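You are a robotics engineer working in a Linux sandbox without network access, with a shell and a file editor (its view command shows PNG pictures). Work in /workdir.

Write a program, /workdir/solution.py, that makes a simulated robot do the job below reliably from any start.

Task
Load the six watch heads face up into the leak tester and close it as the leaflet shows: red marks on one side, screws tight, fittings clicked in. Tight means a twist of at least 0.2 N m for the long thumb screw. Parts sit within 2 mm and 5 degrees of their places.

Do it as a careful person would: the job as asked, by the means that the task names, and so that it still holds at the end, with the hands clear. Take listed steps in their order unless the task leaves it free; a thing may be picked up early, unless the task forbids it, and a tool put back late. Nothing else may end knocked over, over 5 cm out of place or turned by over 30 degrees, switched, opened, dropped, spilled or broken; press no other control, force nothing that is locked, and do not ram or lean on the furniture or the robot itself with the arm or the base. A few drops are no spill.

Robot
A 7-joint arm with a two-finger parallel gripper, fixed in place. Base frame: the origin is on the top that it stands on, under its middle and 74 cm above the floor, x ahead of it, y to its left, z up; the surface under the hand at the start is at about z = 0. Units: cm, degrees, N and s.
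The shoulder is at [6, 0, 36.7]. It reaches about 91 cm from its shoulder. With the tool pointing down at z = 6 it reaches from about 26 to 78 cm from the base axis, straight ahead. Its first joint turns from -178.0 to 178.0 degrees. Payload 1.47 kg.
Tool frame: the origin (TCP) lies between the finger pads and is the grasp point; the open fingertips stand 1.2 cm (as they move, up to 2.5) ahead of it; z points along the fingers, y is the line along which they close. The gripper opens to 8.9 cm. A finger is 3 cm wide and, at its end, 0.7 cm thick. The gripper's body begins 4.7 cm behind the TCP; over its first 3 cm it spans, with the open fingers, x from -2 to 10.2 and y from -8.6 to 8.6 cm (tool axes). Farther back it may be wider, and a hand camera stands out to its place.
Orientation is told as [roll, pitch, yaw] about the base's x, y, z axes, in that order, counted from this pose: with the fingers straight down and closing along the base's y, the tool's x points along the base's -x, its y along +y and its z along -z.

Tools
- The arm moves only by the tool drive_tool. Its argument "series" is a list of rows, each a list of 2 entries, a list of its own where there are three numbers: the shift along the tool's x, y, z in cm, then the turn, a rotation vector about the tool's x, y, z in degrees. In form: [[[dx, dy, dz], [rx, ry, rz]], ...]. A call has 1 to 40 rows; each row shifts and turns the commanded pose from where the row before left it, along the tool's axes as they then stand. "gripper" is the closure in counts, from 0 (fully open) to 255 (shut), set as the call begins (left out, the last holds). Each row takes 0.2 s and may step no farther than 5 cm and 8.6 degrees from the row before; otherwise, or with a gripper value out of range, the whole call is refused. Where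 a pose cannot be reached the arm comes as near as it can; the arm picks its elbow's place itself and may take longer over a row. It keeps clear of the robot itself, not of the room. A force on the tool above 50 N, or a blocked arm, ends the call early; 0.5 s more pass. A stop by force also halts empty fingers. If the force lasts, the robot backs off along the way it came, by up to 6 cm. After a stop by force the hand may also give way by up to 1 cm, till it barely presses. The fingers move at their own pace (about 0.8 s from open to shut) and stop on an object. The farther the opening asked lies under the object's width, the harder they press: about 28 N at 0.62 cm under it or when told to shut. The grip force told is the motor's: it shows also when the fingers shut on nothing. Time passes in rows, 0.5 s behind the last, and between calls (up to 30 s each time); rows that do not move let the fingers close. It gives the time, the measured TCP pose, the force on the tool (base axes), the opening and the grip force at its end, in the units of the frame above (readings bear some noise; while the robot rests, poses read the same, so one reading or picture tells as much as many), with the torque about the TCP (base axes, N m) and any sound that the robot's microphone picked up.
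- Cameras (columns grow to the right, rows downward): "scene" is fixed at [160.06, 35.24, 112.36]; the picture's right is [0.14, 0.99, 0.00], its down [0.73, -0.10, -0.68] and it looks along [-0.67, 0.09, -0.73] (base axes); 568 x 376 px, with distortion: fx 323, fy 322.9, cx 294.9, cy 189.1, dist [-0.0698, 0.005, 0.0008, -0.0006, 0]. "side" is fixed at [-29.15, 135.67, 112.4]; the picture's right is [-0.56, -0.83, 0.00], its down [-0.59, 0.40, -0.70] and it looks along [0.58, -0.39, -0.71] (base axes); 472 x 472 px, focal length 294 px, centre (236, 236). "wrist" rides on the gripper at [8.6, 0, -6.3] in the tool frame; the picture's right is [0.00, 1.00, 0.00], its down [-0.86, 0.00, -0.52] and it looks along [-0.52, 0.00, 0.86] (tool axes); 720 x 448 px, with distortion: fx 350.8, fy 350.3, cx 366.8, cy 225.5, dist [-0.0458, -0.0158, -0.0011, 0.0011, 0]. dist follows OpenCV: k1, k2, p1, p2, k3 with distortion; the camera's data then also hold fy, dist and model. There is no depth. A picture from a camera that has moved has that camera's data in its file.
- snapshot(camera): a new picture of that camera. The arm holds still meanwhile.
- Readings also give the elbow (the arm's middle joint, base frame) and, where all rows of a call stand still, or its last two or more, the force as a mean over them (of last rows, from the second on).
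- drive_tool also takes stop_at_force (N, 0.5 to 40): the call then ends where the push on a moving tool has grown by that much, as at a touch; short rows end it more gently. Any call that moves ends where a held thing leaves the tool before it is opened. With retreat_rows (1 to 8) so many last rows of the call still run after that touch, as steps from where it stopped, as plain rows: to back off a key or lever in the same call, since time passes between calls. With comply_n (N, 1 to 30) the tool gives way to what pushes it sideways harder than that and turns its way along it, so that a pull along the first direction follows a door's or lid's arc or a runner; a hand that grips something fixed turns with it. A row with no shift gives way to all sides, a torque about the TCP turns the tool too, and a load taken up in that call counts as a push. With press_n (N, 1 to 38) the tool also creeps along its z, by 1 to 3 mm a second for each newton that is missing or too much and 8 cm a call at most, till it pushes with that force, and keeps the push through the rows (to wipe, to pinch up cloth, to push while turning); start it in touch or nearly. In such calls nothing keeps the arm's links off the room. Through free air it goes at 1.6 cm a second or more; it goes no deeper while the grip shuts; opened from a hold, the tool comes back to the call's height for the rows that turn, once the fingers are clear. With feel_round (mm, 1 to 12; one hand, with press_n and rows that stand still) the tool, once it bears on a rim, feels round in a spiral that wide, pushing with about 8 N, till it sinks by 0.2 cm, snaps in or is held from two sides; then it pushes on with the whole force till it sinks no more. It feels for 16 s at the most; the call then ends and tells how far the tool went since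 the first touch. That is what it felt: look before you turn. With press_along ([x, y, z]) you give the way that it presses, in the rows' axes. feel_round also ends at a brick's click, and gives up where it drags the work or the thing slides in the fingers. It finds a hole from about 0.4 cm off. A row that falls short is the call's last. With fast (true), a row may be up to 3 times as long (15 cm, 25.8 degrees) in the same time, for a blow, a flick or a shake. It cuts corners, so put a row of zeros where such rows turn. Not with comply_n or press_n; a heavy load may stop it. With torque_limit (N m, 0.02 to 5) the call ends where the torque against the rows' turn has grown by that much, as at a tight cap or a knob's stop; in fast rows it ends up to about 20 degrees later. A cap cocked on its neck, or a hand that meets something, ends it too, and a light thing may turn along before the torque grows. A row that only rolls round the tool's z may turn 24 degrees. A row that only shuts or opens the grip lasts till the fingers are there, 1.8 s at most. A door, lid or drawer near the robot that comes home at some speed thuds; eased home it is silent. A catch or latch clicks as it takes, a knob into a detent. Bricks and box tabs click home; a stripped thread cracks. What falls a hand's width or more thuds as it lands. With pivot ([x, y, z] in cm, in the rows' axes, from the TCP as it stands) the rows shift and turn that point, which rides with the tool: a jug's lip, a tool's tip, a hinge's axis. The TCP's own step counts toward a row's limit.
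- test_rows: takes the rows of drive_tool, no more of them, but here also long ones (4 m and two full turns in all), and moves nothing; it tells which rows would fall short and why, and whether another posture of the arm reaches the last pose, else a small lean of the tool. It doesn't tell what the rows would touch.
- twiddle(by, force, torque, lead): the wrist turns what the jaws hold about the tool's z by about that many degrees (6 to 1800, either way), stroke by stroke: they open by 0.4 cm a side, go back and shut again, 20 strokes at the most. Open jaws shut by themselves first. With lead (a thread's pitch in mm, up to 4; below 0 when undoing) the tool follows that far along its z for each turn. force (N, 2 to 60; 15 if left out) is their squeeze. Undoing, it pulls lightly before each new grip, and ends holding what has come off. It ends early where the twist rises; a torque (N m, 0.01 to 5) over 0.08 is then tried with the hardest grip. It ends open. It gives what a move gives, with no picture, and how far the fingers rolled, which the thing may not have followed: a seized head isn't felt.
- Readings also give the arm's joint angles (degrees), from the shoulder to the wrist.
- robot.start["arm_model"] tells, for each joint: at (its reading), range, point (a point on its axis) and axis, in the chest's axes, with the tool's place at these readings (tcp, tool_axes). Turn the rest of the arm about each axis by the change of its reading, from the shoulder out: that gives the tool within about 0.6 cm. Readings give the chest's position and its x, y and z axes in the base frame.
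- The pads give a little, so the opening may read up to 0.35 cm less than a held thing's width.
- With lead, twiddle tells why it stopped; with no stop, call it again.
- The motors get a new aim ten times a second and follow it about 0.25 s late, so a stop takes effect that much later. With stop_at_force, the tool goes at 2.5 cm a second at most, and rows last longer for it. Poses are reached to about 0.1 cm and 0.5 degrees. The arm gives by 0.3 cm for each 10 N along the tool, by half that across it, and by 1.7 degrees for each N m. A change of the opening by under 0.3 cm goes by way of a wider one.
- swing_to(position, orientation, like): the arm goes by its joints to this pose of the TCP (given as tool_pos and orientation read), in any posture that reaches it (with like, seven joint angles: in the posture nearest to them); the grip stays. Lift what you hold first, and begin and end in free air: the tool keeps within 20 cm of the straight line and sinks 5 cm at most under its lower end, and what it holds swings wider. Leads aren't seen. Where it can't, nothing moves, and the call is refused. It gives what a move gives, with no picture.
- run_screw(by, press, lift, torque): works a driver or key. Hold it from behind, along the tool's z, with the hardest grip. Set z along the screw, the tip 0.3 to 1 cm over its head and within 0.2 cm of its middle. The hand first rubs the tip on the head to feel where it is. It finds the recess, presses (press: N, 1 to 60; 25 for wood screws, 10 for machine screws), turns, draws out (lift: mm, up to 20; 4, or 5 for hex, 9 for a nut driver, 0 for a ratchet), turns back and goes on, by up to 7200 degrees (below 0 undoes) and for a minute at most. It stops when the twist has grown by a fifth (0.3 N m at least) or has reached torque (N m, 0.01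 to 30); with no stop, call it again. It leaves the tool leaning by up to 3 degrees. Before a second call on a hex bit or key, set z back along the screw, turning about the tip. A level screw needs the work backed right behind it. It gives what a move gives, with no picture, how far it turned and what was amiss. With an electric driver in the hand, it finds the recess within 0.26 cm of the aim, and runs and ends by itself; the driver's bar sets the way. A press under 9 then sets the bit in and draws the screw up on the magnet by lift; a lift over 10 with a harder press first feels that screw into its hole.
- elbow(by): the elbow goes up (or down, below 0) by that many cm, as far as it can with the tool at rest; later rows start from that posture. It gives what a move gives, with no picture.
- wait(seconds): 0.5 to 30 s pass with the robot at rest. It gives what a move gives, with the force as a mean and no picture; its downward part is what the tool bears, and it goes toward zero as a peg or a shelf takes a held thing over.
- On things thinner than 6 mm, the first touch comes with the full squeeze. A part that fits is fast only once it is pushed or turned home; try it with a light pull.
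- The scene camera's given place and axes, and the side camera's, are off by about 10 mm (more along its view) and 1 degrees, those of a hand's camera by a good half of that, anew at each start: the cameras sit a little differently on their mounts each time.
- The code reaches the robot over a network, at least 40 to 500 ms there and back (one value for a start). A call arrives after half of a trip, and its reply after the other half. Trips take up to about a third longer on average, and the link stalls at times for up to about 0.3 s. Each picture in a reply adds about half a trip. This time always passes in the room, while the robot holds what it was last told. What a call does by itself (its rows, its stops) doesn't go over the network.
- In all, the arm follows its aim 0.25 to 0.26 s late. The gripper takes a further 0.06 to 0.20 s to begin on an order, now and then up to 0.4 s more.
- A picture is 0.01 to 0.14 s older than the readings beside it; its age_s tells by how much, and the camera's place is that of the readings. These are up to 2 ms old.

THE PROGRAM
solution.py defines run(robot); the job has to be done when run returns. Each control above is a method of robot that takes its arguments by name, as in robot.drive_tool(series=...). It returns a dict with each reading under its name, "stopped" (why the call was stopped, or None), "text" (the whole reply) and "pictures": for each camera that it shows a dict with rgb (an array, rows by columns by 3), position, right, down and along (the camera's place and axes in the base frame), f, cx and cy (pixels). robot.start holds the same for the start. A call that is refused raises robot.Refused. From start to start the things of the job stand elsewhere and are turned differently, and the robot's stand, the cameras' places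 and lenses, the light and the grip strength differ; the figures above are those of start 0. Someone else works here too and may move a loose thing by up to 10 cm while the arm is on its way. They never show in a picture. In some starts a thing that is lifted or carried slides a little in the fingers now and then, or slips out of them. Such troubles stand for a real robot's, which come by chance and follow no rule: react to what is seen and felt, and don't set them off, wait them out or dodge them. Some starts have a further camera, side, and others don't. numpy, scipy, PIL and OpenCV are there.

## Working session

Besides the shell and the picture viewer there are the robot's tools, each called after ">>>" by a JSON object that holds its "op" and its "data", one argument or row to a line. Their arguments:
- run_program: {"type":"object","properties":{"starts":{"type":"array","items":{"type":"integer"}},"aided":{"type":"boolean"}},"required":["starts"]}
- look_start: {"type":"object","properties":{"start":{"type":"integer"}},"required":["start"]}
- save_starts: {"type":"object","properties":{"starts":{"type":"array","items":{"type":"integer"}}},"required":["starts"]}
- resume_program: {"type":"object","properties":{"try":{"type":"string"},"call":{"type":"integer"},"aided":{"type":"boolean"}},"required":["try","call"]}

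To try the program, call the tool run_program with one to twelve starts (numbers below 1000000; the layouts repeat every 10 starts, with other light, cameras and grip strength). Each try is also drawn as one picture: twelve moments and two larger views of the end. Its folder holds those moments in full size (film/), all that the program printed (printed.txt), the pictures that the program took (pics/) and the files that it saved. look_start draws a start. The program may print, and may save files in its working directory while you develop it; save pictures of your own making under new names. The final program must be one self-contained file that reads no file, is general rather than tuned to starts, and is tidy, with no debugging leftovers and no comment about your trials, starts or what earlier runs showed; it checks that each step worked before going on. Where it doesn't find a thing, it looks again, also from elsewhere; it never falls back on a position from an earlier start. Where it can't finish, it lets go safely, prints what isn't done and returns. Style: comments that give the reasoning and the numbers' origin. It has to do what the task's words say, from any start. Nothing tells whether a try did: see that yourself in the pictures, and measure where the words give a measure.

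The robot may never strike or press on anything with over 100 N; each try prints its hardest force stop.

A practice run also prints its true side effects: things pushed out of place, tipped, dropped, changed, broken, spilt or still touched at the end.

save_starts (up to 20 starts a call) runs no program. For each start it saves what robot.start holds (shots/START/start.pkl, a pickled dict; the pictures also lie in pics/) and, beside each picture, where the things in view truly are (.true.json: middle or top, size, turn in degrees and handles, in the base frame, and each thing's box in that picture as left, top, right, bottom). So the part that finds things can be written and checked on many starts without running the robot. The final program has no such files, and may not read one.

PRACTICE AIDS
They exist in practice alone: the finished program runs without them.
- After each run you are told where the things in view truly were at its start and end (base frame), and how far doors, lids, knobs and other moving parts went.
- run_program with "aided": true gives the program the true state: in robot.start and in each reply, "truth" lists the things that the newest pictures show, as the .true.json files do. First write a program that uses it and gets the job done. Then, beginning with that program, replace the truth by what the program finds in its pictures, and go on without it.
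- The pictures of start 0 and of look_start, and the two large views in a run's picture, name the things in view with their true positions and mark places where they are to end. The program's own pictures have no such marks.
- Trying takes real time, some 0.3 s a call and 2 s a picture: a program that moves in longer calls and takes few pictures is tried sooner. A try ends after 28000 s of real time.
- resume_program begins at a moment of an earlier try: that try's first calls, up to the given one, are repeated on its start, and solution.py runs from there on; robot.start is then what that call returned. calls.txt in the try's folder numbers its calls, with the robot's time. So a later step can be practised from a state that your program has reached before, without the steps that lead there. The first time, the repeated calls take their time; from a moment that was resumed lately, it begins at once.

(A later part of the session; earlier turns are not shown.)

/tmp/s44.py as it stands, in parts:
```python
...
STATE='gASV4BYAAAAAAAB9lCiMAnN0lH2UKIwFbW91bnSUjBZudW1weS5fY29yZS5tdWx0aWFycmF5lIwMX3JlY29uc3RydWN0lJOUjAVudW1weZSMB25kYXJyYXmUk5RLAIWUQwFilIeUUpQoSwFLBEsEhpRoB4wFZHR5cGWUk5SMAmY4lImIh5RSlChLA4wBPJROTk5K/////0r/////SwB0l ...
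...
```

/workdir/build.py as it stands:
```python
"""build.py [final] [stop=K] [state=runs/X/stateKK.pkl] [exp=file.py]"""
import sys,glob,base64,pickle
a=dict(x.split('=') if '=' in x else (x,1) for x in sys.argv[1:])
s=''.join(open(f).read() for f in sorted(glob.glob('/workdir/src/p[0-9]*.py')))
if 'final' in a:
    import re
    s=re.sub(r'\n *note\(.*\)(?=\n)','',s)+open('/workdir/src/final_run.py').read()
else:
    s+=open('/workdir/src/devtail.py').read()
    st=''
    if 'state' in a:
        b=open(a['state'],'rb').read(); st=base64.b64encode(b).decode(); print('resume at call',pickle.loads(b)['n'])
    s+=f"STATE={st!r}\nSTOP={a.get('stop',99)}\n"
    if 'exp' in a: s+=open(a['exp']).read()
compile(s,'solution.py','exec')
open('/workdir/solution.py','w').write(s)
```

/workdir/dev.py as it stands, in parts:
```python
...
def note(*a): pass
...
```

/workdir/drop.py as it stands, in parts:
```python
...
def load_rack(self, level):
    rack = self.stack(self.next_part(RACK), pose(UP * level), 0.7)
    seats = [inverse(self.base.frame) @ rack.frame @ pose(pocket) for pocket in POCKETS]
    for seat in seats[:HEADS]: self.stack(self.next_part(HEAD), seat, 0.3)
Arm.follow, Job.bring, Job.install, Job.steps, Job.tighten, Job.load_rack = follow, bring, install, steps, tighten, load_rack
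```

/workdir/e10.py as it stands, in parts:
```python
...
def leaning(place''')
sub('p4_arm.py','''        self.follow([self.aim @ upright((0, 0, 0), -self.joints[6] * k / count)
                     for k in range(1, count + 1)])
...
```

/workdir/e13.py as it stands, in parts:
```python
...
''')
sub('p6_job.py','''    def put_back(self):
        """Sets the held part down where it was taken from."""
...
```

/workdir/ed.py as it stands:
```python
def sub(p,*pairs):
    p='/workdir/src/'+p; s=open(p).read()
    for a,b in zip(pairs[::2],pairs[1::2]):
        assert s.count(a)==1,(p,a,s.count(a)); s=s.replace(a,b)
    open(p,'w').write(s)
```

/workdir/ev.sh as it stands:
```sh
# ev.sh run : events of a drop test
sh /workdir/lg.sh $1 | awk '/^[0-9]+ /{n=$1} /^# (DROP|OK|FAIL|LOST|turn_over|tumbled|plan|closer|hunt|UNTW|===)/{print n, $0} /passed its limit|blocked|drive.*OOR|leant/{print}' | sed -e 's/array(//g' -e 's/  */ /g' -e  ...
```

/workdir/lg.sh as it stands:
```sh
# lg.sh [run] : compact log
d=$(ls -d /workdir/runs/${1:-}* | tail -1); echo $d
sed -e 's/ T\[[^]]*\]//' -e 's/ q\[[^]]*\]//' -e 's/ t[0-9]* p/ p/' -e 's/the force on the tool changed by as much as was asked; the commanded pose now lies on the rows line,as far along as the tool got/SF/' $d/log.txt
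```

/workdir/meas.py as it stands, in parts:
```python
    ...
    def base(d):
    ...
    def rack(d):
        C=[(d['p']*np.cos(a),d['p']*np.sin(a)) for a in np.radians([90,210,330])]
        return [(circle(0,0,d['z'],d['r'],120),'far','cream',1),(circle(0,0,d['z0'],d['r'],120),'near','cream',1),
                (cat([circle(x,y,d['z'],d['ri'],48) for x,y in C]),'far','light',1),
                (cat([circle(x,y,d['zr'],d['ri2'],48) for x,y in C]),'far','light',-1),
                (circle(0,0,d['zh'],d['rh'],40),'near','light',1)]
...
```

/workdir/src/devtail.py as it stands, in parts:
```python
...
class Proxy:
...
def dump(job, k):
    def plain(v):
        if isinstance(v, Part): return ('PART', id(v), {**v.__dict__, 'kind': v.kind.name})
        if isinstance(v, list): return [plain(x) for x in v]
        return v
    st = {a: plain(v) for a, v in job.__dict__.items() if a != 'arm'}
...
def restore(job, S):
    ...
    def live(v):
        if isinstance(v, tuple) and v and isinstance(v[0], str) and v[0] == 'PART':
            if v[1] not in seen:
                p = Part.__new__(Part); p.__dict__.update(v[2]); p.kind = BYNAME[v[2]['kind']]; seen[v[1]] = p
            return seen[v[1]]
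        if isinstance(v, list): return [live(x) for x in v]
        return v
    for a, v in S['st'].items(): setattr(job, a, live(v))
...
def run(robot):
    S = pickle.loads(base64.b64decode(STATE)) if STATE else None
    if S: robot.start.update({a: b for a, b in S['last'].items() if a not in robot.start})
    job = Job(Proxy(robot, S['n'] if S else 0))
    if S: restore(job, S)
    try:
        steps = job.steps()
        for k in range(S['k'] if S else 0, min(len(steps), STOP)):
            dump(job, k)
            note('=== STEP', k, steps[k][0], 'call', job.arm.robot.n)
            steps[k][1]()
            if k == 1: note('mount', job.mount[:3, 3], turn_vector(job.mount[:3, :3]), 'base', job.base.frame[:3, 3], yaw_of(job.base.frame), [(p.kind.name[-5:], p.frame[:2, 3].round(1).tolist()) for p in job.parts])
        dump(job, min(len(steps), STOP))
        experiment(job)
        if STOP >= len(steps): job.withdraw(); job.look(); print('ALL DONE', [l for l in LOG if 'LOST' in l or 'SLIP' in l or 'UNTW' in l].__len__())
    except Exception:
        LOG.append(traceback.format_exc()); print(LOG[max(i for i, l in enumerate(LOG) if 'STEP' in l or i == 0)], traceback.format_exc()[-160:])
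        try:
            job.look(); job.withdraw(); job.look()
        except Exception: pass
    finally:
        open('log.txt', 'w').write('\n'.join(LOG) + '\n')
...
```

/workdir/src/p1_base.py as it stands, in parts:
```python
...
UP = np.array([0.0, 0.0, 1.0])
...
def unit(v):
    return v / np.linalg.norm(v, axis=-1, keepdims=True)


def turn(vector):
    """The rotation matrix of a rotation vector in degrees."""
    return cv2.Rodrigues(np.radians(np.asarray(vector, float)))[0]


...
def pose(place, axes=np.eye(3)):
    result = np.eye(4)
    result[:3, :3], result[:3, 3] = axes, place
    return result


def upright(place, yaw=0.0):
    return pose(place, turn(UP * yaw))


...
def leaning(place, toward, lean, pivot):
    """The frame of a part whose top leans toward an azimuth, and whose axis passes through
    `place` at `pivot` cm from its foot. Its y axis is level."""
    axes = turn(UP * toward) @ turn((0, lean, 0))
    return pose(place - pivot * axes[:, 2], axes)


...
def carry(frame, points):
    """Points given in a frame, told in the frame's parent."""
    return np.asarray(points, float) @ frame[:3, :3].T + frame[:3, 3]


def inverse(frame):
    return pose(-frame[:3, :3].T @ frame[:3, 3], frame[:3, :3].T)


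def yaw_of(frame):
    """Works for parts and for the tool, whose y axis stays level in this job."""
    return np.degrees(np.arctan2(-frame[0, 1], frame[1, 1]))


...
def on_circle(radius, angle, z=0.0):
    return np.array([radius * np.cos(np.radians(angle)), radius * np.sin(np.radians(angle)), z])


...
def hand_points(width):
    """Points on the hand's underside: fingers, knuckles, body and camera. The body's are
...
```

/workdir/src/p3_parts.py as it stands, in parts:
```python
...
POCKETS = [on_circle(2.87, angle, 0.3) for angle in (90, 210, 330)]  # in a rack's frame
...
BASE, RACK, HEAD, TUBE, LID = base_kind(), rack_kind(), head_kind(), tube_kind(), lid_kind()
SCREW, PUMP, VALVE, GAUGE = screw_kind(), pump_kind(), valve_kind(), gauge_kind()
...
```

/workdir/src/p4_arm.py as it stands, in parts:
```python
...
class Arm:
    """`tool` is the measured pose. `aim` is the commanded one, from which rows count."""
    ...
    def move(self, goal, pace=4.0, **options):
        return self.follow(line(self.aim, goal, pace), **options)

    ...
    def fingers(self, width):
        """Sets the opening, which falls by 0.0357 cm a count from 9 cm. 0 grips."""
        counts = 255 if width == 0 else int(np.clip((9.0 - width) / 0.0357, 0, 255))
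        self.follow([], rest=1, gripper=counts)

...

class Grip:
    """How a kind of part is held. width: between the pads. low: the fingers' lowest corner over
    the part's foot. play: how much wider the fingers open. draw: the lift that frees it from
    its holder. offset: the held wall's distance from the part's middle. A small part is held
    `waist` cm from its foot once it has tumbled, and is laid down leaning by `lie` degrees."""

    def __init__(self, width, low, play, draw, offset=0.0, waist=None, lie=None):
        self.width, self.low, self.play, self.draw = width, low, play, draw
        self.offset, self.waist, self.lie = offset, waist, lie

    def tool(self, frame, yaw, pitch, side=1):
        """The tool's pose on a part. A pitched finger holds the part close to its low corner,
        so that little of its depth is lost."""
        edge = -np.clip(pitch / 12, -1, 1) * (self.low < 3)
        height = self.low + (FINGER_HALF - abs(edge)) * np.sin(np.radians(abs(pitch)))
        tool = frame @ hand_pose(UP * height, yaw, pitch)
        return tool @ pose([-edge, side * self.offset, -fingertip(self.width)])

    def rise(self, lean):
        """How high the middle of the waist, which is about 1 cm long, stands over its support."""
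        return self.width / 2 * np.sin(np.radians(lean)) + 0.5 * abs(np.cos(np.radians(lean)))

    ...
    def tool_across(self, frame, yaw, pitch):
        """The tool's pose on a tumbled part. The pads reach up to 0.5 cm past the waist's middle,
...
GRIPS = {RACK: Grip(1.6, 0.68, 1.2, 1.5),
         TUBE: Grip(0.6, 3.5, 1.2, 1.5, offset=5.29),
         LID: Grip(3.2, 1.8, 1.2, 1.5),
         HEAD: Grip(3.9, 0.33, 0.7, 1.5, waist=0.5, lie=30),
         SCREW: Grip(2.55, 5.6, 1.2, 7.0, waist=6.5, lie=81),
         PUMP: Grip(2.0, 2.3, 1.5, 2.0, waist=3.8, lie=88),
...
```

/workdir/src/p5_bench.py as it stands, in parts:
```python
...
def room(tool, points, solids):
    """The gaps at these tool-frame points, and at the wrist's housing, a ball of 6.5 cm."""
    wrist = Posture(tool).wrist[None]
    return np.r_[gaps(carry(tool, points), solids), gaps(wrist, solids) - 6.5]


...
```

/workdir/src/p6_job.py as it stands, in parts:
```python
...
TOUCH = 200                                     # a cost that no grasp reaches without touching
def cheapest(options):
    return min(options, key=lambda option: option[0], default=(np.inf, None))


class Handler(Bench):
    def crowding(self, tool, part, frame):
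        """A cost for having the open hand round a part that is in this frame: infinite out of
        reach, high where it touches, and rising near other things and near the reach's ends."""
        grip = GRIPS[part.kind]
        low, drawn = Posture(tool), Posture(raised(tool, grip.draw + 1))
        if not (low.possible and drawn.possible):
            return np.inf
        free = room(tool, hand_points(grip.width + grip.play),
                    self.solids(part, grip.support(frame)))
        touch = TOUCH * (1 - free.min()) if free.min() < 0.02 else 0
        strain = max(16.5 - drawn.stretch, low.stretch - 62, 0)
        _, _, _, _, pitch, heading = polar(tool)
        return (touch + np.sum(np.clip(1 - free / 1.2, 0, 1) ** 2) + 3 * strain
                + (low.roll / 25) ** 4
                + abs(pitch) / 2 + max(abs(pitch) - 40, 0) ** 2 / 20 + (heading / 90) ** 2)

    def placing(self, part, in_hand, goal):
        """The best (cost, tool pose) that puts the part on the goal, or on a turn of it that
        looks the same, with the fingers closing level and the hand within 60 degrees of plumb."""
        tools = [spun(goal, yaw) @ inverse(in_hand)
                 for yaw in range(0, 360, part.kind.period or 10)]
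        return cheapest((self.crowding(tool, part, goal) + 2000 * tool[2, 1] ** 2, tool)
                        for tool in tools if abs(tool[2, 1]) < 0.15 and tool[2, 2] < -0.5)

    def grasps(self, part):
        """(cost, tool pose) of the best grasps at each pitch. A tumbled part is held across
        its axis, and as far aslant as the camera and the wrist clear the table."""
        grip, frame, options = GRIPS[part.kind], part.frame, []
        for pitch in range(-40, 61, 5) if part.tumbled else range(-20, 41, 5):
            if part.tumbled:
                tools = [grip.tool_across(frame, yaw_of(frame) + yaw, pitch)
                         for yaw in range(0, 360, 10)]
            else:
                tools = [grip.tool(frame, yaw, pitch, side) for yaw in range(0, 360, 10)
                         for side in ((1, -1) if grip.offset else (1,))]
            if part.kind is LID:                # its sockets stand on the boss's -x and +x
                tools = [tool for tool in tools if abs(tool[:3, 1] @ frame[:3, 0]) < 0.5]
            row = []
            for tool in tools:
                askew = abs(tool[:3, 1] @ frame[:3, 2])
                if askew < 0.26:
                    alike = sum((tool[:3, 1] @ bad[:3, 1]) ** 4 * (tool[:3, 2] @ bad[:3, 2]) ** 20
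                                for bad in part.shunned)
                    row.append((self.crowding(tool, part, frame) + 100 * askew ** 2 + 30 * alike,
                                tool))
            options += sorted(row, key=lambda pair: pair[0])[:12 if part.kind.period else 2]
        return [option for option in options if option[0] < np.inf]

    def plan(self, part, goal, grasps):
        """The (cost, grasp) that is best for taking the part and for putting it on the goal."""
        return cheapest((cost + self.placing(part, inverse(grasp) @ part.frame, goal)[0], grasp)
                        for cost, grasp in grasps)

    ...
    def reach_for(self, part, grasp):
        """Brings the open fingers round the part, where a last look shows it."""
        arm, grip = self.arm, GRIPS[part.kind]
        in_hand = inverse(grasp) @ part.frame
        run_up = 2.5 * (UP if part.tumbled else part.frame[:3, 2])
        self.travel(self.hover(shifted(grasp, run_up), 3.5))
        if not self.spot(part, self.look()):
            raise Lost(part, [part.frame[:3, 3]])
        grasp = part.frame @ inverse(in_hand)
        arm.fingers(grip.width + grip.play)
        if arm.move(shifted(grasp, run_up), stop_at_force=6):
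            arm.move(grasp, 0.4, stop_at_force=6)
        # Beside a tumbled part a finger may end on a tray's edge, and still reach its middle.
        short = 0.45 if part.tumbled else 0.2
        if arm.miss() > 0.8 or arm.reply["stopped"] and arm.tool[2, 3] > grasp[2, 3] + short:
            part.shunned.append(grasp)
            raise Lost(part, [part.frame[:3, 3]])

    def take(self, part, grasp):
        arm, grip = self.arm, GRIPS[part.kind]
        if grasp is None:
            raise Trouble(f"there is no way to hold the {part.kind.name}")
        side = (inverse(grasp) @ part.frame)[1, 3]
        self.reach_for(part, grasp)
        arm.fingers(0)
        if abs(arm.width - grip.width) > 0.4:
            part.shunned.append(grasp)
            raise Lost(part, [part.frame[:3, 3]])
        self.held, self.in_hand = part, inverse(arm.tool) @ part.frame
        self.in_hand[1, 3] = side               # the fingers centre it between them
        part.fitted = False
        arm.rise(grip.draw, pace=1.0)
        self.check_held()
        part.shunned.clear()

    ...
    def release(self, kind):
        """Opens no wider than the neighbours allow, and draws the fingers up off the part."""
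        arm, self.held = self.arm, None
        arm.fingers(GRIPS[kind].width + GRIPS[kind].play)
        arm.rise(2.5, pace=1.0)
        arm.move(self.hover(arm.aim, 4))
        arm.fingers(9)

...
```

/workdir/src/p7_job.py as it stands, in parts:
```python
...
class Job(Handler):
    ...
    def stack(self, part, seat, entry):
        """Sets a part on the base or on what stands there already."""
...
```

```bash
cd /workdir && cat > e14.py <<'EOF'
from ed import sub
sub('p4_arm.py','''class Grip:
''','''def askew(tool, frame):
    """The sine of the angle by which the pads are out of square with a part's axis."""
    return abs(tool[:3, 1] @ frame[:3, 2])


class Grip:
''',
'''    def rise(self, lean):
''','''    def opening(self, tool, frame):
        """The play covers 15 degrees askew. Beyond that, the pads' corners need more room."""
        return self.width + self.play + round(6 * max(askew(tool, frame) - 0.26, 0), 1)

    def hold(self, tool, frame):
        """A part's frame in the tool's, once the pads have turned it square about its waist."""
        in_hand = inverse(tool) @ frame
        axis, waist = in_hand[:3, 2], self.waist or 0
        square = unit(axis * (1, 0, 1))
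        axes = turn(np.degrees(np.cross(axis, square))) @ in_hand[:3, :3]
        return pose(in_hand[:3, 3] + waist * (axis - axes[:, 2]), axes)

    def rise(self, lean):
''')
sub('p6_job.py','''        free = room(tool, hand_points(grip.width + grip.play),
''','''        free = room(tool, hand_points(grip.opening(tool, frame)),
''',
'''        its axis, and as far aslant as the camera and the wrist clear the table."""
''','''        its axis, and as far aslant as the camera and the wrist clear the table. One that is
        boxed in may be held up to 40 degrees askew, which only serves to get it out."""
''',
'''                askew = abs(tool[:3, 1] @ frame[:3, 2])
                if askew < 0.26:
''','''                skew = askew(tool, frame)
                if skew < 0.65:
''',
'''                    row.append((self.crowding(tool, part, frame) + 100 * askew ** 2 + 30 * alike,
                                tool))
''','''                    row.append((self.crowding(tool, part, frame) + 30 * alike
                                + 100 * skew ** 2 + TOUCH * (skew > 0.26), tool))
''',
'''        return cheapest((cost + self.placing(part, inverse(grasp) @ part.frame, goal)[0], grasp)
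''','''        hold = GRIPS[part.kind].hold
        return cheapest((cost + self.placing(part, hold(grasp, part.frame), goal)[0], grasp)
''',
'''        arm.fingers(grip.width + grip.play)
        if arm.move(shifted''','''        arm.fingers(grip.opening(grasp, part.frame))
        if arm.move(shifted''',
'''        side = (inverse(grasp) @ part.frame)[1, 3]
''','''        side, skew = grip.hold(grasp, part.frame)[1, 3], askew(grasp, part.frame)
''',
'''        if abs(arm.width - grip.width) > 0.4:
''','''        if not -0.4 < arm.width - grip.width < 0.4 + skew:      # it may jam corner to corner
''',
'''part, inverse(arm.tool) @ part.frame
''','''part, grip.hold(arm.tool, part.frame)
''')
sub('devtail.py','''        if isinstance(v, list): return [plain(x) for x in v]
''','''        if isinstance(v, (list, tuple)): return type(v)(plain(x) for x in v)
''','''        if isinstance(v, list): return [live(x) for x in v]
''','''        if isinstance(v, (list, tuple)): return type(v)(live(x) for x in v)
''',
'''    S = pickle.loads(base64.b64decode(STATE)) if STATE else None
''','''    S = min((pickle.loads(base64.b64decode(s)) for s in STATE.split(',')), key=lambda S: abs(S['last']['time'] - robot.start['time'])) if STATE else None
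''')
EOF
python3 e14.py && python3 - <<'EOF'
s=open('/workdir/build.py').read()
s=s.replace("""        b=open(a['state'],'rb').read(); st=base64.b64encode(b).decode(); print('resume at call',pickle.loads(b)['n'])
""","""        bs=[open(f,'rb').read() for f in a['state'].split(',')]; st=','.join(base64.b64encode(b).decode() for b in bs); print('resume at call',[(pickle.loads(b)['n'],pickle.loads(b)['last']['time']) for b in bs])
""")
open('/workdir/build.py','w').write(s)
EOF
python3 build.py; cat t21.py
```

```text
exec(open('t4.py').read().split("if __name__")[0])
rng=np.random.default_rng(0)
def best(job,part,g,skews,offs=(0,),rolls=(0,),endwise=False):
    f=part.frame; solids=job.solids(part,g.support(f)); out=-9
    for skew in skews:
      for flip in (0,180):
        for off in offs:
          for pitch in range(-30,51,10):
            w=g.width+g.play
            if skew: w=max(w,2*(1.5*np.tan(np.radians(abs(skew)))*(part.kind is not GAUGE)+g.width/2/np.cos(np.radians(skew))**(part.kind is not GAUGE)+.35))
            t=g.tool_across(f@pose(UP*off),yaw_of(f)+flip+skew,pitch)
            if endwise:
                L=part.kind.solids[0][3]; w=L+1
                t=g.tool_across(f@pose(UP*(L/2-g.waist)),yaw_of(f)+flip+90,pitch)
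            for roll in rolls:
                tt=t@pose((0,0,2))@pose((0,0,0),turn((roll,0,0)))@pose((0,0,-2))
                P=Posture(tt)
                if P.possible:
                    pts=hand_points(round(w,1)); r=room(tt,pts,solids[1:]).min()
                    fl=carry(tt,pts[42:])[:,2].min()-.6
                    out=max(out,min(r,fl))
    return out
for kind,k in ((PUMP,8),(VALVE,9),(GAUGE,10)):
    res=[]
    for s in (40,42,45,47,48):
        try: job=job_of(rd(f'023_start{s}'),k)
        except IndexError: continue
        part=job.next_part(kind); g=GRIPS[kind]; home=part.frame[:3,3].copy(); n=0
        while n<12:
            way=unit((job.base.frame[:3,3]-home)*(1,1,0))
            p=home*(1,1,0)+way*2+on_circle(8*np.sqrt(rng.random()),360*rng.random())+UP*(TRAY+g.rise(g.lie))
            part.frame=leaning(p,360*rng.random(),g.lie,g.waist)
            ends=carry(part.frame,np.linspace(0,kind.solids[0][3],8)[:,None]*UP)*(1,1,0)
            if gaps(ends,job.stands+job.standing(part)).min()<g.width/2*.8: continue
            n+=1
            res.append([best(job,part,g,(0,)),best(job,part,g,(-10,0,10)),best(job,part,g,(-40,-30,-20,-10,0,10,20,30,40)),best(job,part,g,(-10,0,10),(-2,0,2) if kind is PUMP else (0,)),max(best(job,part,g,(-10,0,10)),best(job,part,g,(0,),endwise=True)),best(job,part,g,(-10,0,10),rolls=(-15,0,15))])
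    print(kind.name,len(res),'plain,10,40,offs,endwise,roll',(np.array(res)>0).mean(0),(np.array(res).max(1)>0).mean(),flush=True)
```

```bash
cd /workdir && cat > e15.py <<'EOF'
from ed import sub
sub('p4_arm.py','''        square = unit(axis * (1, 0, 1))
        axes = turn(np.degrees(np.cross(axis, square))) @ in_hand[:3, :3]
''','''        hinge = unit(np.cross((0, 1, 0), axis))
        axes = turn(hinge * np.degrees(np.arcsin(axis[1]))) @ in_hand[:3, :3]
''')
EOF
python3 e15.py && python3 - <<'EOF'
exec(open('/workdir/dev.py').read())
g=GRIPS[PUMP]; f=leaning(np.array([40,0,1.6]),30,88,g.waist)
for y in (0,20,40,-40,220):
    t=g.tool_across(f,yaw_of(f)+y,20); h=g.hold(t,f); print(y,askew(t,f),h[:3,2],carry(h,UP*g.waist),carry(inverse(t)@f,UP*g.waist),g.opening(t,f))
t=GRIPS[TUBE].tool(pose((40,0,0)),30,10); print(np.abs(GRIPS[TUBE].hold(t,pose((40,0,0)))-inverse(t)@pose((40,0,0))).max())
EOF
cat > dropfit.py <<'EOF'
# practice harness: each fitting is let fall once early on its way; a failed part is skipped
import random
DROPPED = globals().get('DROPPED', (PUMP, VALVE, GAUGE)); EARLY = globals().get('EARLY', 0.7)
_follow, _bring, _install = Arm.follow, Job.bring, Job.install
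RNG = random.Random()
def follow(self, poses, rest=0, **o):
    kind = self.__dict__.pop('doom', None)
    if kind is None or len(poses) < 3: return _follow(self, poses, rest, **o)
    k = RNG.randrange(1, max(2, int(len(poses) * EARLY)))
    _follow(self, poses[:k])
    note('DROP', kind.name, self.tool[:3, 3])
    _follow(self, poses[k:k + 2], gripper=int((9 - GRIPS[kind].width - 1) / 0.0357))
    return _follow(self, poses[k + 2:], rest=3, gripper=255)
def bring(self, goal, entry, holder):
    if self.held.kind in DROPPED and not getattr(self.held, 'dropped', 0):
        self.held.dropped = 1; self.arm.doom = self.held.kind
    return _bring(self, goal, entry, holder)
def install(self, part, holder, seat, insert):
    t0 = time.time()
    try:
        _install(self, part, holder, seat, insert); note('OK', part.kind.name, time.time() - t0)
    except Trouble as t:
        note('FAIL', part.kind.name, t, time.time() - t0)
        if self.held: self.release(part.kind)
        part.fitted = True; part.frame = pose((100, 100, 0))
    return part
Arm.follow, Job.bring, Job.install = follow, bring, install
EOF
python3 build.py exp=dropfit.py state=runs/028_start60/state08.pkl,runs/028_start61/state08.pkl,runs/028_start65/state08.pkl,runs/028_start67/state08.pkl
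```

```text
0 1.583377708442826e-17 [-0.927  0.    -0.375] [-0.485  0.     1.999] [-0.485  0.     1.999] 3.5
20 0.3418117938954298 [-0.926 -0.    -0.377] [-0.485  0.     1.999] [-0.485  0.     1.999] 4.0
40 0.6423960408422582 [-0.923 -0.    -0.384] [-0.485 -0.     1.999] [-0.485 -0.     1.999] 5.8
-40 0.6423960408422582 [-0.923  0.    -0.384] [-0.485  0.     1.999] [-0.485  0.     1.999] 5.8
220 0.6423960408422583 [0.954 0.    0.299] [-0.485  0.     1.999] [-0.485  0.     1.999] 5.8
0.0
resume at call [(465, 1395.3), (442, 1330.6), (439, 1410.0), (446, 1294.5)]
```

>>> {"op": "resume_program", "data": {
  "try": "028_start60",
  "call": 465,
  "aided": true
}}

```text
start 60: the program ran to its end; ended at 2082 s after 218 calls; force stops 0; side effects: none; picture: runs/031_start60/film.png
truly, at the start (base frame, cm): round watch rack middle [86.5, 3.1, 1.8], turned 178.0 degrees; round watch rack middle [72.1, 3.6, 1.8], turned 178.0 degrees; clear chamber tube middle [70.5, -10.9, 3.1], turned 178.0 degrees; blue chamber lid middle [86.1, -11.5, 2.2], turned 178.0 degrees; sealed watch head middle [35.6, 5.9, 1.5], turned -109.0 degrees; sealed watch head middle [28.1, 5.8, 1.5], turned -86.0 degrees; sealed watch head middle [20.6, 5.7, 1.5], turned -63.0 degrees; sealed watch head middle [35.7, -1.1, 1.5], turned -40.0 degrees; sealed watch head middle [28.2, -1.2, 1.5], turned -17.0 degrees; sealed watch head middle [20.7, -1.3, 1.5], turned 6.0 degrees; long thumb screw middle [36.7, -15.8, 4.4], turned -179.0 degrees; long thumb screw middle [31.1, -15.9, 4.4], turned -179.0 degrees; long thumb screw middle [25.5, -16.0, 4.4], turned -179.0 degrees; long thumb screw middle [19.9, -16.0, 4.4], turned -179.0 degrees; pressure gauge middle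 [28.3, -8.9, 2.4], turned -179.0 degrees; red bleed valve middle [35.8, -8.8, 2.3], turned -179.0 degrees
truly, at the end (base frame, cm): round watch rack middle [51.0, -9.0, 4.2], turned 179.0 degrees; round watch rack middle [51.0, -9.0, 2.4], turned 180.0 degrees; clear chamber tube middle [50.9, -9.0, 3.7], turned -161.0 degrees; blue chamber lid middle [51.0, -9.0, 7.2], turned -180.0 degrees; sealed watch head middle [48.5, -7.6, 2.0], turned -49.0 degrees; long thumb screw middle [45.6, -14.4, 5.2], turned -164.0 degrees; long thumb screw middle [56.3, -3.6, 5.2], turned 128.0 degrees; long thumb screw middle [45.5, -3.7, 5.2], turned -180.0 degrees; long thumb screw middle [56.4, -14.4, 5.2], turned -176.0 degrees; pressure gauge middle [28.2, -9.0, 2.4], turned -179.0 degrees; red bleed valve middle [41.5, -8.5, 1.5], turned -104.0 degrees; black hand pump middle [20.7, -9.0, 4.8], turned -179.0 degrees; leak tester leaflet middle [60.4, -51.1, 13.3], turned -158.0 degrees; leak tester base middle [50.9, -9.0, 1.2], turned -180.0 degrees
ALL DONE 4
```

>>> {"op": "resume_program", "data": {
  "try": "028_start61",
  "call": 442,
  "aided": true
}}

```text
start 61: the program ran to its end; ended at 1005 s after 20 calls; force stops 11, the hardest at 70 N; side effects: none; picture: runs/032_start61/film.png
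truly, at the start (base frame, cm): round watch rack middle [-1.4, -47.3, 1.8], turned -6.0 degrees; round watch rack middle [12.9, -48.7, 1.8], turned -6.0 degrees; clear chamber tube middle [15.4, -34.3, 3.1], turned -6.0 degrees; blue chamber lid middle [-0.1, -32.8, 2.2], turned -6.0 degrees; sealed watch head middle [51.6, -51.1, 1.5], turned 67.0 degrees; sealed watch head middle [59.1, -51.5, 1.5], turned 90.0 degrees; sealed watch head middle [66.6, -51.8, 1.5], turned 113.0 degrees; sealed watch head middle [51.9, -44.1, 1.5], turned 136.0 degrees; sealed watch head middle [59.4, -44.5, 1.5], turned 159.0 degrees; sealed watch head middle [66.9, -44.8, 1.5], turned -178.0 degrees; long thumb screw middle [51.8, -29.4, 4.4], turned -3.0 degrees; long thumb screw middle [57.4, -29.6, 4.4], turned -3.0 degrees; long thumb screw middle [63.0, -29.9, 4.4], turned -3.0 degrees; long thumb screw middle [68.6, -30.2, 4.4], turned -3.0 degrees; pressure gauge middle [59.8, -36.8, 2.4], turned -3.0 degrees; red bleed valve middle [52.3, -36.4, 2.3], turned -3.0 degrees
truly, at the end (base frame, cm): round watch rack middle [35.3, -34.4, 4.2], turned 10.0 degrees; round watch rack middle [35.3, -34.3, 2.4], turned 10.0 degrees; clear chamber tube middle [35.4, -34.3, 3.7], turned 15.0 degrees; blue chamber lid middle [35.3, -34.3, 7.7], turned 11.0 degrees; sealed watch head middle [38.0, -35.3, 2.0], turned 118.0 degrees; sealed watch head middle [33.2, -36.3, 3.8], turned 31.0 degrees; sealed watch head middle [34.8, -31.6, 3.8], turned -125.0 degrees; sealed watch head middle [33.1, -36.2, 2.0], turned 67.0 degrees; sealed watch head middle [34.8, -31.5, 2.0], turned 120.0 degrees; sealed watch head middle [38.0, -35.3, 3.8], turned -177.0 degrees; long thumb screw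 middle [39.6, -28.0, 6.4], turned -32.0 degrees; long thumb screw middle [31.0, -40.6, 5.1], turned -111.0 degrees; long thumb screw middle [41.7, -38.6, 5.8], turned -1.0 degrees; long thumb screw middle [29.0, -30.0, 5.8], turned -6.0 degrees; pressure gauge middle [59.8, -36.8, 2.4], turned -3.0 degrees; red bleed valve middle [52.3, -36.4, 2.3], turned -3.0 degrees
ALL DONE 3
```

>>> {"op": "resume_program", "data": {
  "try": "028_start65",
  "call": 439,
  "aided": true
}}

```text
start 65: the program ran to its end; ended at 2073 s after 224 calls; force stops 0; side effects: none; picture: runs/033_start65/film.png
truly, at the start (base frame, cm): round watch rack middle [45.8, -61.4, 1.8], turned 93.0 degrees; round watch rack middle [45.1, -47.0, 1.8], turned 93.0 degrees; clear chamber tube middle [30.5, -46.7, 3.1], turned 93.0 degrees; blue chamber lid middle [31.2, -62.3, 2.2], turned 93.0 degrees; sealed watch head middle [51.8, -8.9, 1.5], turned 162.0 degrees; sealed watch head middle [51.5, -1.4, 1.5], turned -175.0 degrees; sealed watch head middle [51.2, 6.0, 1.5], turned -152.0 degrees; sealed watch head middle [44.8, -9.2, 1.5], turned -129.0 degrees; sealed watch head middle [44.5, -1.7, 1.5], turned -106.0 degrees; sealed watch head middle [44.2, 5.8, 1.5], turned -83.0 degrees; long thumb screw middle [30.2, -10.8, 4.4], turned 92.0 degrees; long thumb screw middle [29.9, -5.2, 4.4], turned 92.0 degrees; long thumb screw middle [29.7, 0.4, 4.4], turned 92.0 degrees; long thumb screw middle [29.4, 6.0, 4.4], turned 92.0 degrees; pressure gauge middle [36.8, -2.1, 2.4], turned 92.0 degrees; red bleed valve middle [37.1, -9.6, 2.3], turned 92.0 degrees
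truly, at the end (base frame, cm): round watch rack middle [35.8, -25.7, 4.3], turned 90.0 degrees; round watch rack middle [35.8, -25.8, 2.4], turned 90.0 degrees; clear chamber tube middle [35.8, -25.8, 3.7], turned 135.0 degrees; blue chamber lid middle [35.7, -25.8, 7.2], turned 90.0 degrees; sealed watch head middle [37.3, -28.4, 2.0], turned 141.0 degrees; sealed watch head middle [32.9, -25.6, 3.8], turned 160.0 degrees; sealed watch head middle [33.0, -25.8, 2.0], turned -149.0 degrees; sealed watch head middle [44.2, 5.7, 1.5], turned -83.0 degrees; long thumb screw middle [30.4, -20.3, 5.2], turned 95.0 degrees; long thumb screw middle [41.2, -31.2, 5.2], turned -22.0 degrees; long thumb screw middle [41.2, -20.4, 5.2], turned 34.0 degrees; long thumb screw middle [30.4, -31.1, 5.2], turned 8.0 degrees; pressure gauge middle [35.7, -25.8, 9.5], turned 25.0 degrees; red bleed valve middle [35.7, -29.8, 8.9], turned 169.0 degrees; black hand pump middle [35.8, -21.8, 11.4], turned 112.0 degrees; leak tester base middle [35.8, -25.8, 1.2], turned 90.0 degrees
ALL DONE 7
```

>>> {"op": "resume_program", "data": {
  "try": "028_start67",
  "call": 446,
  "aided": true
}}

```text
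start 67: the program ran to its end; ended at 1770 s after 221 calls; force stops 0; side effects: none; picture: runs/034_start67/film.png
truly, at the start (base frame, cm): round watch rack middle [76.0, -9.8, 1.8], turned 139.0 degrees; round watch rack middle [65.1, -0.4, 1.8], turned 139.0 degrees; clear chamber tube middle [54.8, -10.8, 3.1], turned 139.0 degrees; blue chamber lid middle [66.6, -21.0, 2.2], turned 139.0 degrees; sealed watch head middle [40.7, 31.8, 1.5], turned -155.0 degrees; sealed watch head middle [35.4, 37.1, 1.5], turned -132.0 degrees; sealed watch head middle [30.1, 42.4, 1.5], turned -109.0 degrees; sealed watch head middle [35.7, 26.9, 1.5], turned -86.0 degrees; sealed watch head middle [30.4, 32.2, 1.5], turned -63.0 degrees; sealed watch head middle [25.1, 37.5, 1.5], turned -40.0 degrees; long thumb screw middle [26.0, 15.8, 4.4], turned 135.0 degrees; long thumb screw middle [22.0, 19.8, 4.4], turned 135.0 degrees; long thumb screw middle [18.0, 23.8, 4.4], turned 135.0 degrees; long thumb screw middle [14.1, 27.7, 4.4], turned 135.0 degrees; pressure gauge middle [25.0, 26.7, 2.4], turned 135.0 degrees; red bleed valve middle [30.3, 21.4, 2.3], turned 135.0 degrees
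truly, at the end (base frame, cm): round watch rack middle [43.9, 7.1, 4.2], turned 135.0 degrees; round watch rack middle [43.9, 7.1, 2.4], turned 135.0 degrees; clear chamber tube middle [43.8, 7.1, 3.7], turned 177.0 degrees; blue chamber lid middle [43.9, 7.1, 7.2], turned 134.0 degrees; sealed watch head middle [41.8, 5.0, 2.0], turned -149.0 degrees; sealed watch head middle [43.2, 9.8, 3.8], turned -107.0 degrees; sealed watch head middle [46.7, 6.4, 3.8], turned 176.0 degrees; sealed watch head middle [43.1, 9.8, 2.0], turned -50.0 degrees; sealed watch head middle [46.7, 6.3, 2.0], turned -128.0 degrees; sealed watch head middle [41.8, 5.2, 3.8], turned -26.0 degrees; long thumb screw middle [36.2, 7.1, 5.2], turned 113.0 degrees; long thumb screw middle [51.5, 7.1, 5.2], turned 8.0 degrees; long thumb screw middle [43.8, 14.7, 5.2], turned 84.0 degrees; long thumb screw middle [43.8, -0.6, 5.2], turned 54.0 degrees; pressure gauge middle [43.9, 7.1, 9.5], turned 21.0 degrees; red bleed valve middle [46.7, 4.2, 8.9], turned -176.0 degrees
ALL DONE 8
```

```bash
cd /workdir; for r in 031 033 034; do sh ev.sh $r 200; echo; done; sh lg.sh 032 | cut -c1-200 | head -30; grep -c . runs/032_start61/calls.txt
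```

```text
 # === STEP 8 the pump call 439
440 # plan hand pump 0.07 [10.13 30.97 5.6 0. 0. -0.13]
442 # LOST hand pump
451 # hunt hand pump [36.49 5.45 0.8 ]
457 # hunt hand pump [37.94 -0.99 0. ]
462 # hunt hand pump [ 38.08 -50.99 0. ]
467 # hunt hand pump [ 38.01 -25.99 0. ]
473 # hunt hand pump [49.94 -0.96 0. ]
478 # hunt hand pump [ 50.08 -50.96 0. ]
483 # hunt hand pump [ 50.01 -25.96 0. ]
483 # FAIL hand pump a hand pump is nowhere to be seen 189.01
483 # === STEP 9 the bleed valve call 483
484 # plan bleed valve 0.57 [-17.05 32.57 4.7 0. 0. -2.95]
493 # DROP bleed valve [36.9 -9.28 9.37]
495 # LOST bleed valve
504 # hunt bleed valve [36.95 -9.31 0. ] <[38.48 2.2 7.93] y-34.5 l31.5 m0.92 n49>
509 # tumbled <[38.25 1.8 7.77] y-27.0 l20.5 m0.53 n88>
514 # hunt bleed valve [ 37.89 -14.05 0. ]
520 # hunt bleed valve [ 37.5 -24.47 0. ]
526 # hunt bleed valve [37.94 -0.99 0. ] <[28.26 1.07 9.12] y-7.0 l39.8 m0.84 n94> <[38.8 1.35 8.9 ] y-17.6 l23.3 m0.78 n100>
530 # tumbled <[27.68 1.19 9.23] y-7.6 l39.9 m0.04 n116>
535 # closer <[38.76 1.45 9.82] y-18.1 l19.9 m0.51 n94>
541 # hunt bleed valve [ 38.08 -50.99 0. ]
545 # hunt bleed valve [ 38.01 -25.99 0. ]
549 # hunt bleed valve [49.94 -0.96 0. ] <[42.31 1.15 9.3 ] y-5.4 l40.6 m0.71 n100>
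554 # tumbled <[43.77 1.42 10.61] y-20.7 l33.3 m0.16 n125>
558 # hunt bleed valve [ 50.08 -50.96 0. ]
563 # hunt bleed valve [ 50.01 -25.96 0. ]
563 # FAIL bleed valve a bleed valve is nowhere to be seen 186.42
563 # === STEP 10 the gauge call 563
564 # plan pressure gauge 0.09 [-3.83 30.89 4.78 0. 0. 3.83]
567 # LOST pressure gauge
576 # hunt pressure gauge [36.82 -2.07 0.8 ] <[29.19 -8.51 0.46] y-0.0 l0.8 m0.69 n192> <[29.2 -8.51 0.47] y0.0 l0.8 m0.68 n192> <[30.52 -9.38 2.43] y0.0 l4.8 m0.68 n192>
581 # closer <[28.81 -8.82 0.35] y0.0 l5.8 m0.51 n192>
585 # closer <[30.68 -9.92 2.19] y-0.1 l10.9 m0.53 n192>
590 # hunt pressure gauge [37.94 -0.99 0. ] <[30.36 -9.43 2.25] y0.0 l2.1 m0.74 n192> <[30.37 -9.42 2.26] y-0.0 l2.3 m0.74 n192> <[30.36 -9.44 2.25] y0.0 l2.0 m0.73 n192>
595 # closer <[30.57 -9.89 2.17] y-0.1 l8.4 m0.52 n192>
599 # closer <[28.88 -8.84 0.45] y0.1 l5.5 m0.52 n192>
604 # hunt pressure gauge [ 38.08 -50.99 0. ] <[ 29.88 -12.15 1.92] y-0.0 l2.0 m1.00 n74> <[ 30.64 -14.08 3.06] y-0.1 l3.7 m0.95 n74> <[ 31.31 -16.09 4.27] y-0.1 l4.8 m0.81 n72>
610 # closer <[ 29.78 -11.63 0.9 ] y-0.1 l3.5 m0.20 n192>
616 # closer <[ 30.93 -14.37 4.6 ] y-0.2 l6.4 m0.14 n192>
621 # hunt pressure gauge [ 38.01 -25.99 0. ] <[ 28.47 -10.1 0.32] y0.0 l0.5 m1.00 n96> <[ 28.52 -10.19 0.41] y-0.0 l0.7 m1.00 n96> <[ 28.58 -10.31 0.53] y-0.0 l1.1 m1.00 n96>
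626 # closer <[ 29.08 -10.5 1.31] y-0.1 l5.4 m0.63 n192>
631 # tumbled <[27.12 -8.4 4.18] y-55.8 l88.8 m0.30 n284>
635 # hunt pressure gauge [49.94 -0.96 0. ] <[28.82 -8.77 -0.05] y0.0 l0.9 m0.97 n77> <[29.01 -8.69 0.1 ] y0.0 l0.3 m0.97 n77> <[29.32 -8.57 0.36] y0.0 l0.6 m0.97 n77>
640 # closer <[29.08 -8.74 0.52] y-0.0 l1.8 m0.59 n192>
646 # closer <[32.83 -6.5 3.19] y0.6 l25.5 m0.24 n192>
651 # hunt pressure gauge [ 50.08 -50.96 0. ]
655 # hunt pressure gauge [ 50.01 -25.96 0. ]
655 # FAIL pressure gauge a pressure gauge is nowhere to be seen 177.77

 # === STEP 8 the pump call 439
440 # plan hand pump 0.07 [10.13 30.97 5.6 0. 0. -0.13]
449 # DROP hand pump [36.45 5.53 15.7 ]
451 # LOST hand pump
460 # hunt hand pump [36.52 5.44 0. ]
465 # hunt hand pump [38.47 -0.84 0. ]
471 # hunt hand pump [ 38.2 -14.78 0. ] <[ 47.96 -16.13 0.6 ] y171.9 l82.6 m0.68 n338> <[ 47.96 -16.13 0.55] y171.9 l81.7 m0.68 n334> <[ 47.95 -16.15 0.48] y171.5 l80.1 m0.66 n333>
476 # tumbled <[ 47.97 -16.19 1.15] y171.6 l90.7 m0.83 n323>
476 # plan hand pump 632.83 [-22.3 40.81 3.2 0. 35. 3.85]
476 # turn_over 209.33 ([-22.16, 41.45, 3.09, 0. , -5. , 23.71]), (88.0), [ 32.57, -43.49, 1.48]))
495 # hunt hand pump [ 32.57 -43.49 1.48] <[ 32.52 -43.69 1.74] y-123.2 l92.4 m0.84 n332> <[ 32.52 -43.69 1.74] y-123.2 l92.4 m0.84 n332> <[ 32.52 -43.69 1.74] y-123.2 l92.4 m0.84 n332>
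501 # tumbled <[ 32.47 -43.59 1.34] y-122.1 l87.1 m0.75 n329>
501 # plan hand pump 51.64 [-63.18 53.23 3.54 0. 45. 121.13]
524 # OK hand pump 236.20
524 # === STEP 9 the bleed valve call 524
525 # plan bleed valve 0.57 [-17.05 32.57 4.7 0. 0. -2.95]
533 # DROP bleed valve [ 38. -19.25 20.72]
535 # LOST bleed valve
544 # hunt bleed valve [37.15 -9.57 0. ]
549 # hunt bleed valve [ 37.62 -11.86 0. ]
554 # hunt bleed valve [ 37.75 -21.85 0. ] <[ 31.26 -37.64 0.88] y-2.9 l88.0 m0.93 n189> <[ 31.26 -37.63 0.9 ] y-3.0 l88.1 m0.93 n189> <[ 33.41 -36.21 -0.57] y-87.9 l43.2 m0.69 n162>
560 # tumbled <[ 31.24 -37.56 0.76] y-4.4 l84.6 m0.97 n194>
560 # plan bleed valve 280.90 [-53.75 47.05 3.16 0. -35. 19.35]
560 # turn_over 458.78 ([-53.82, 46.9 , 3.17, 0. , -30. , 19.41]), (88.0), [ 31.77, -44.76, 1.41]))
578 # hunt bleed valve [ 31.77 -44.76 1.41] <[ 30.68 -44.15 1.4 ] y-89.6 l87.3 m0.95 n192> <[ 30.68 -44.15 1.41] y-89.7 l87.3 m0.95 n192> <[ 30.68 -44.15 1.4 ] y-89.7 l87.3 m0.95 n192>
583 # tumbled <[ 30.69 -44.15 1.44] y-90.0 l87.7 m0.93 n193>
583 # plan bleed valve 62.47 [-62.28 53.07 3.71 0. -40. -27.74]
608 # OK bleed valve 200.05
608 # === STEP 10 the gauge call 608
609 # plan pressure gauge 0.19 [-3.83 30.89 4.78 0. 0. 3.83]
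611 # UNTWIST [-103.3, -5.6, 103.6, 161.5, 18.9, 18.2, -17.7]
621 # DROP pressure gauge [37.97 -6.87 21.69]
623 # LOST pressure gauge
633 # hunt pressure gauge [36.8 -2.07 0. ] <[37.99 -8.28 0.64] y41.3 l3.1 m0.68 n279> <[37.97 -8.28 0.64] y35.2 l3.3 m0.67 n279> <[37.94 -8.35 0.63] y45.3 l4.5 m0.66 n282>
639 # closer <[38.08 -8.06 0.81] y41.4 l2.9 m0.96 n192>
639 # plan pressure gauge 0.20 [-14.34 33.17 4.79 0. 0. -4.22]
661 # OK pressure gauge 73.76

 # === STEP 8 the pump call 446
447 # plan hand pump 0.08 [66.86 34.78 5.6 0. 0. 3.14]
456 # DROP hand pump [25.93 28.62 15.72]
458 # LOST hand pump
467 # hunt hand pump [19.7 31.97 0. ]
473 # hunt hand pump [25.94 28.96 0. ] <[33.45 23.59 2.24] y-32.5 l99.6 m0.89 n218> <[33.46 23.6 2.31] y-32.7 l100.1 m0.89 n212>
478 # tumbled <[33.39 23.58 2.08] y-32.2 l99.0 m0.80 n333>
478 # plan hand pump 495.28 [ 33.7 37.65 3.38 0. 50. 104.06]
478 # turn_over 203.55 ([ 34.98, 37.48, 3.48, 0. , 5. , 112.78]), (88.0), [53.7 , -7.25, 1.48]))
497 # hunt hand pump [53.7 -7.25 1.48] <[53.84 -7.05 2.09] y-74.4 l94.9 m0.82 n332> <[53.86 -7.05 2.17] y-74.5 l95.6 m0.82 n328> <[53.64 -7.11 1.13] y-71.4 l81.5 m0.81 n332>
502 # tumbled <[53.69 -7.1 1.37] y-72.0 l84.5 m0.77 n329>
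502 # plan hand pump 48.96 [-13.02 50.37 3.77 0. 40. 121.02]
528 # OK hand pump 183.09
528 # === STEP 9 the bleed valve call 528
529 # plan bleed valve 0.63 [41.35 32.36 4.7 0. 0. -1.35]
538 # DROP bleed valve [30.34 21.22 17.93]
540 # LOST bleed valve
550 # hunt bleed valve [30.38 21.23 0. ] <[28.52 20.57 1.63] y115.1 l88.9 m0.92 n192> <[28.52 20.57 1.63] y115.3 l89.1 m0.92 n193> <[28.52 20.57 1.64] y115.3 l89.2 m0.92 n193>
556 # tumbled <[28.52 20.57 1.65] y115.4 l89.0 m0.89 n189>
556 # plan bleed valve 56.00 [ 47.66 31.51 3.83 0. 45. -112.29]
558 # UNTWIST [-88.6, -25.3, 156.8, 136.2, -27.3, 55.7, 154.5]
586 # OK bleed valve 91.92
586 # === STEP 10 the gauge call 586
587 # plan pressure gauge 0.25 [54.56 32.76 4.78 0. 0. -4.56]
595 # DROP pressure gauge [25.08 26.77 21.77]
597 # LOST pressure gauge
607 # hunt pressure gauge [24.9 26.59 0. ] <[28.2 23.36 4.47] y-49.6 l156.1 m0.71 n173> <[28.22 23.38 4.48] y-50.5 l156.0 m0.70 n171> <[28.22 23.37 4.51] y-49.7 l156.8 m0.70 n172>
613 # tumbled <[28.18 23.42 4.52] y-49.5 l156.4 m0.78 n186>
613 # plan pressure gauge inf [ 46.2 32.54 3.94 0. -40. 64.25]
613 # turn_over 230.73 ([ 43.21, 32.61, 3.89, 0. , 45. , 117.24]), (78.0), [ 65.9 , -23.34, 2.19]))
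614 # UNTWIST [25.0, 54.3, -6.3, 100.0, -145.7, -68.5, 13.7]
637 # hunt pressure gauge [ 65.9 -23.34 2.19] <[ 65.96 -22.84 2.89] y56.6 l87.0 m0.72 n221> <[ 65.96 -22.85 2.9 ] y56.7 l87.4 m0.71 n221>
642 # tumbled <[ 65.98 -22.84 2.9 ] y57.3 l87.7 m0.74 n224>
642 # plan pressure gauge 56.10 [-17.62 64.84 4.44 -0. 40. -95.08]
665 # OK pressure gauge 138.22

/workdir/runs/032_start61
# === STEP 8 the pump call 446
447 snap
#T round watch rack [35.3, -34.4, 4.2] yaw 10.0 tilt 0 z [3.0, 5.4]
#T round watch rack [35.3, -34.3, 2.4] yaw 10.0 tilt 0 z [1.2, 3.6]
#T clear chamber tube [35.4, -34.3, 3.7] yaw 15.0 tilt 0 z [1.2, 6.2]
#T blue chamber lid [35.3, -34.3, 7.7] yaw 11.0 tilt 5 z [5.3, 10.1]
#T sealed watch head [38.0, -35.3, 2.0] yaw 118.0 tilt 0 z [1.5, 2.6]
#T sealed watch head [33.2, -36.3, 3.8] yaw 31.0 tilt 0 z [3.3, 4.4]
#T sealed watch head [34.8, -31.6, 3.8] yaw -125.0 tilt 0 z [3.3, 4.4]
#T sealed watch head [33.1, -36.2, 2.0] yaw 67.0 tilt 0 z [1.5, 2.6]
#T sealed watch head [34.8, -31.5, 2.0] yaw 120.0 tilt 0 z [1.5, 2.6]
#T sealed watch head [38.0, -35.3, 3.8] yaw -177.0 tilt 0 z [3.3, 4.4]
#T long thumb screw [39.6, -28.0, 6.4] yaw -32.0 tilt 5 z [2.8, 10.1]
#T long thumb screw [31.0, -40.6, 5.1] yaw -111.0 tilt 0 z [1.6, 8.7]
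#T long thumb screw [41.7, -38.6, 5.8] yaw -1.0 tilt 0 z [2.3, 9.4]
#T pressure gauge [59.8, -36.8, 2.4] yaw -3.0 tilt 0 z [0.8, 4.0]
#T red bleed valve [52.3, -36.4, 2.3] yaw -3.0 tilt 0 z [0.8, 3.7]
#T black hand pump [67.3, -37.2, 4.8] yaw -3.0 tilt 0 z [0.8, 8.7]
# spot lid <[45.06  6.21  5.6 ] y130.9 l0.0 m0.40 n30> [ 1.13 -0.87  0.  ]
# spot lid <[45.06  6.21  5.6 ] y130.9 l0.0 m0.40 n30> [ 1.13 -0.87  0.  ]
# plan hand pump 0.08 [66.86 34.78  5.6   0.    0.    3.14]
448 drive {n36} p[42.31,18.61,25.15] o[0.7,0.4,-150.8] F[0.2,-2.7,4.6] w0.04 stops so far: 1,the hardest at 55 N | stopped in row 24: the force on the tool passed its limit at 55 N (the readings are f
# UNTWIST [-4.7, -7.2, 31.7, 137.1, 4.1, 48.7, -5.1]
449 drive {n3} p[42.32,18.61,35.66] o[0.5,0.3,-150.8] F[-1.3,-2.5,-1.3] w0.0 stops so far: 1,the hardest at 55 N
450 swing {} p[40.51,19.63,35.91] o[-4.5,0.3,-153.9] F[-0.4,-1.0,-1.0] w0.0 stops so far: 2,the hardest at 59 N | stopped: the force on the tool passed its limit at 59 N (the readings are from after t
451 swing {} p[45.14,19.52,36.1] o[-1.0,1.9,-154.6] F[-6.7,-11.8,1.1] w0.0 stops so far: 2,the hardest at 59 N
452 drive {n13} p[44.05,20.46,34.43] o[-8.1,5.8,-156.8] F[1.3,-1.9,-0.2] w0.0 stops so far: 3,the hardest at 70 N | stopped in row 4: the force on the tool passed its limit at 70 N (the readings are f
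# FAIL hand pump the hand was stopped on its way 10.02
# === STEP 9 the bleed valve call 452
462
```

```bash
cd /workdir && python3 - <<'EOF'
s=open('/workdir/drop.py').read()
s=s.replace("""    rack = self.stack(self.next_part(RACK), pose(UP * level), 0.7)
    seats = [inverse(self.base.frame) @ rack.frame @ pose(pocket) for pocket in POCKETS]
    for seat in seats[:HEADS]: self.stack(self.next_part(HEAD), seat, 0.3)
""","    _load(self, level)\n").replace("RNG = random.Random()","RNG = random.Random(); _load = Job.load_rack")
s+='''
_next = Job.next_part
def next_part(self, kind):
    # pretend that the tester has been moved, by spoiling what is believed of it
    n = self.__dict__['asked'] = self.__dict__.get('asked', 0) + 1
    if n in (3, 12):
        b = self.base.frame; shift = upright(b[:3, 3] + on_circle(RNG.uniform(2, 4), RNG.uniform(0, 360)), yaw_of(b) + RNG.uniform(-10, 10)) @ inverse(b)
        note('SPOIL', (shift @ b)[:3, 3], yaw_of(shift @ b))
        for part in [self.base] + [p for p in self.parts if p.fitted]: part.frame = shift @ part.frame
    return _next(self, kind)
Job.next_part = next_part
'''
open('/workdir/dropbig.py','w').write("PLAN=(0,1,2,3,4,5,6); DROPPED=(RACK,TUBE); TIMES=1; LATE=0.45\n"+s)
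EOF
python3 build.py exp=dropbig.py stop=7
```

```text
(no output)
```

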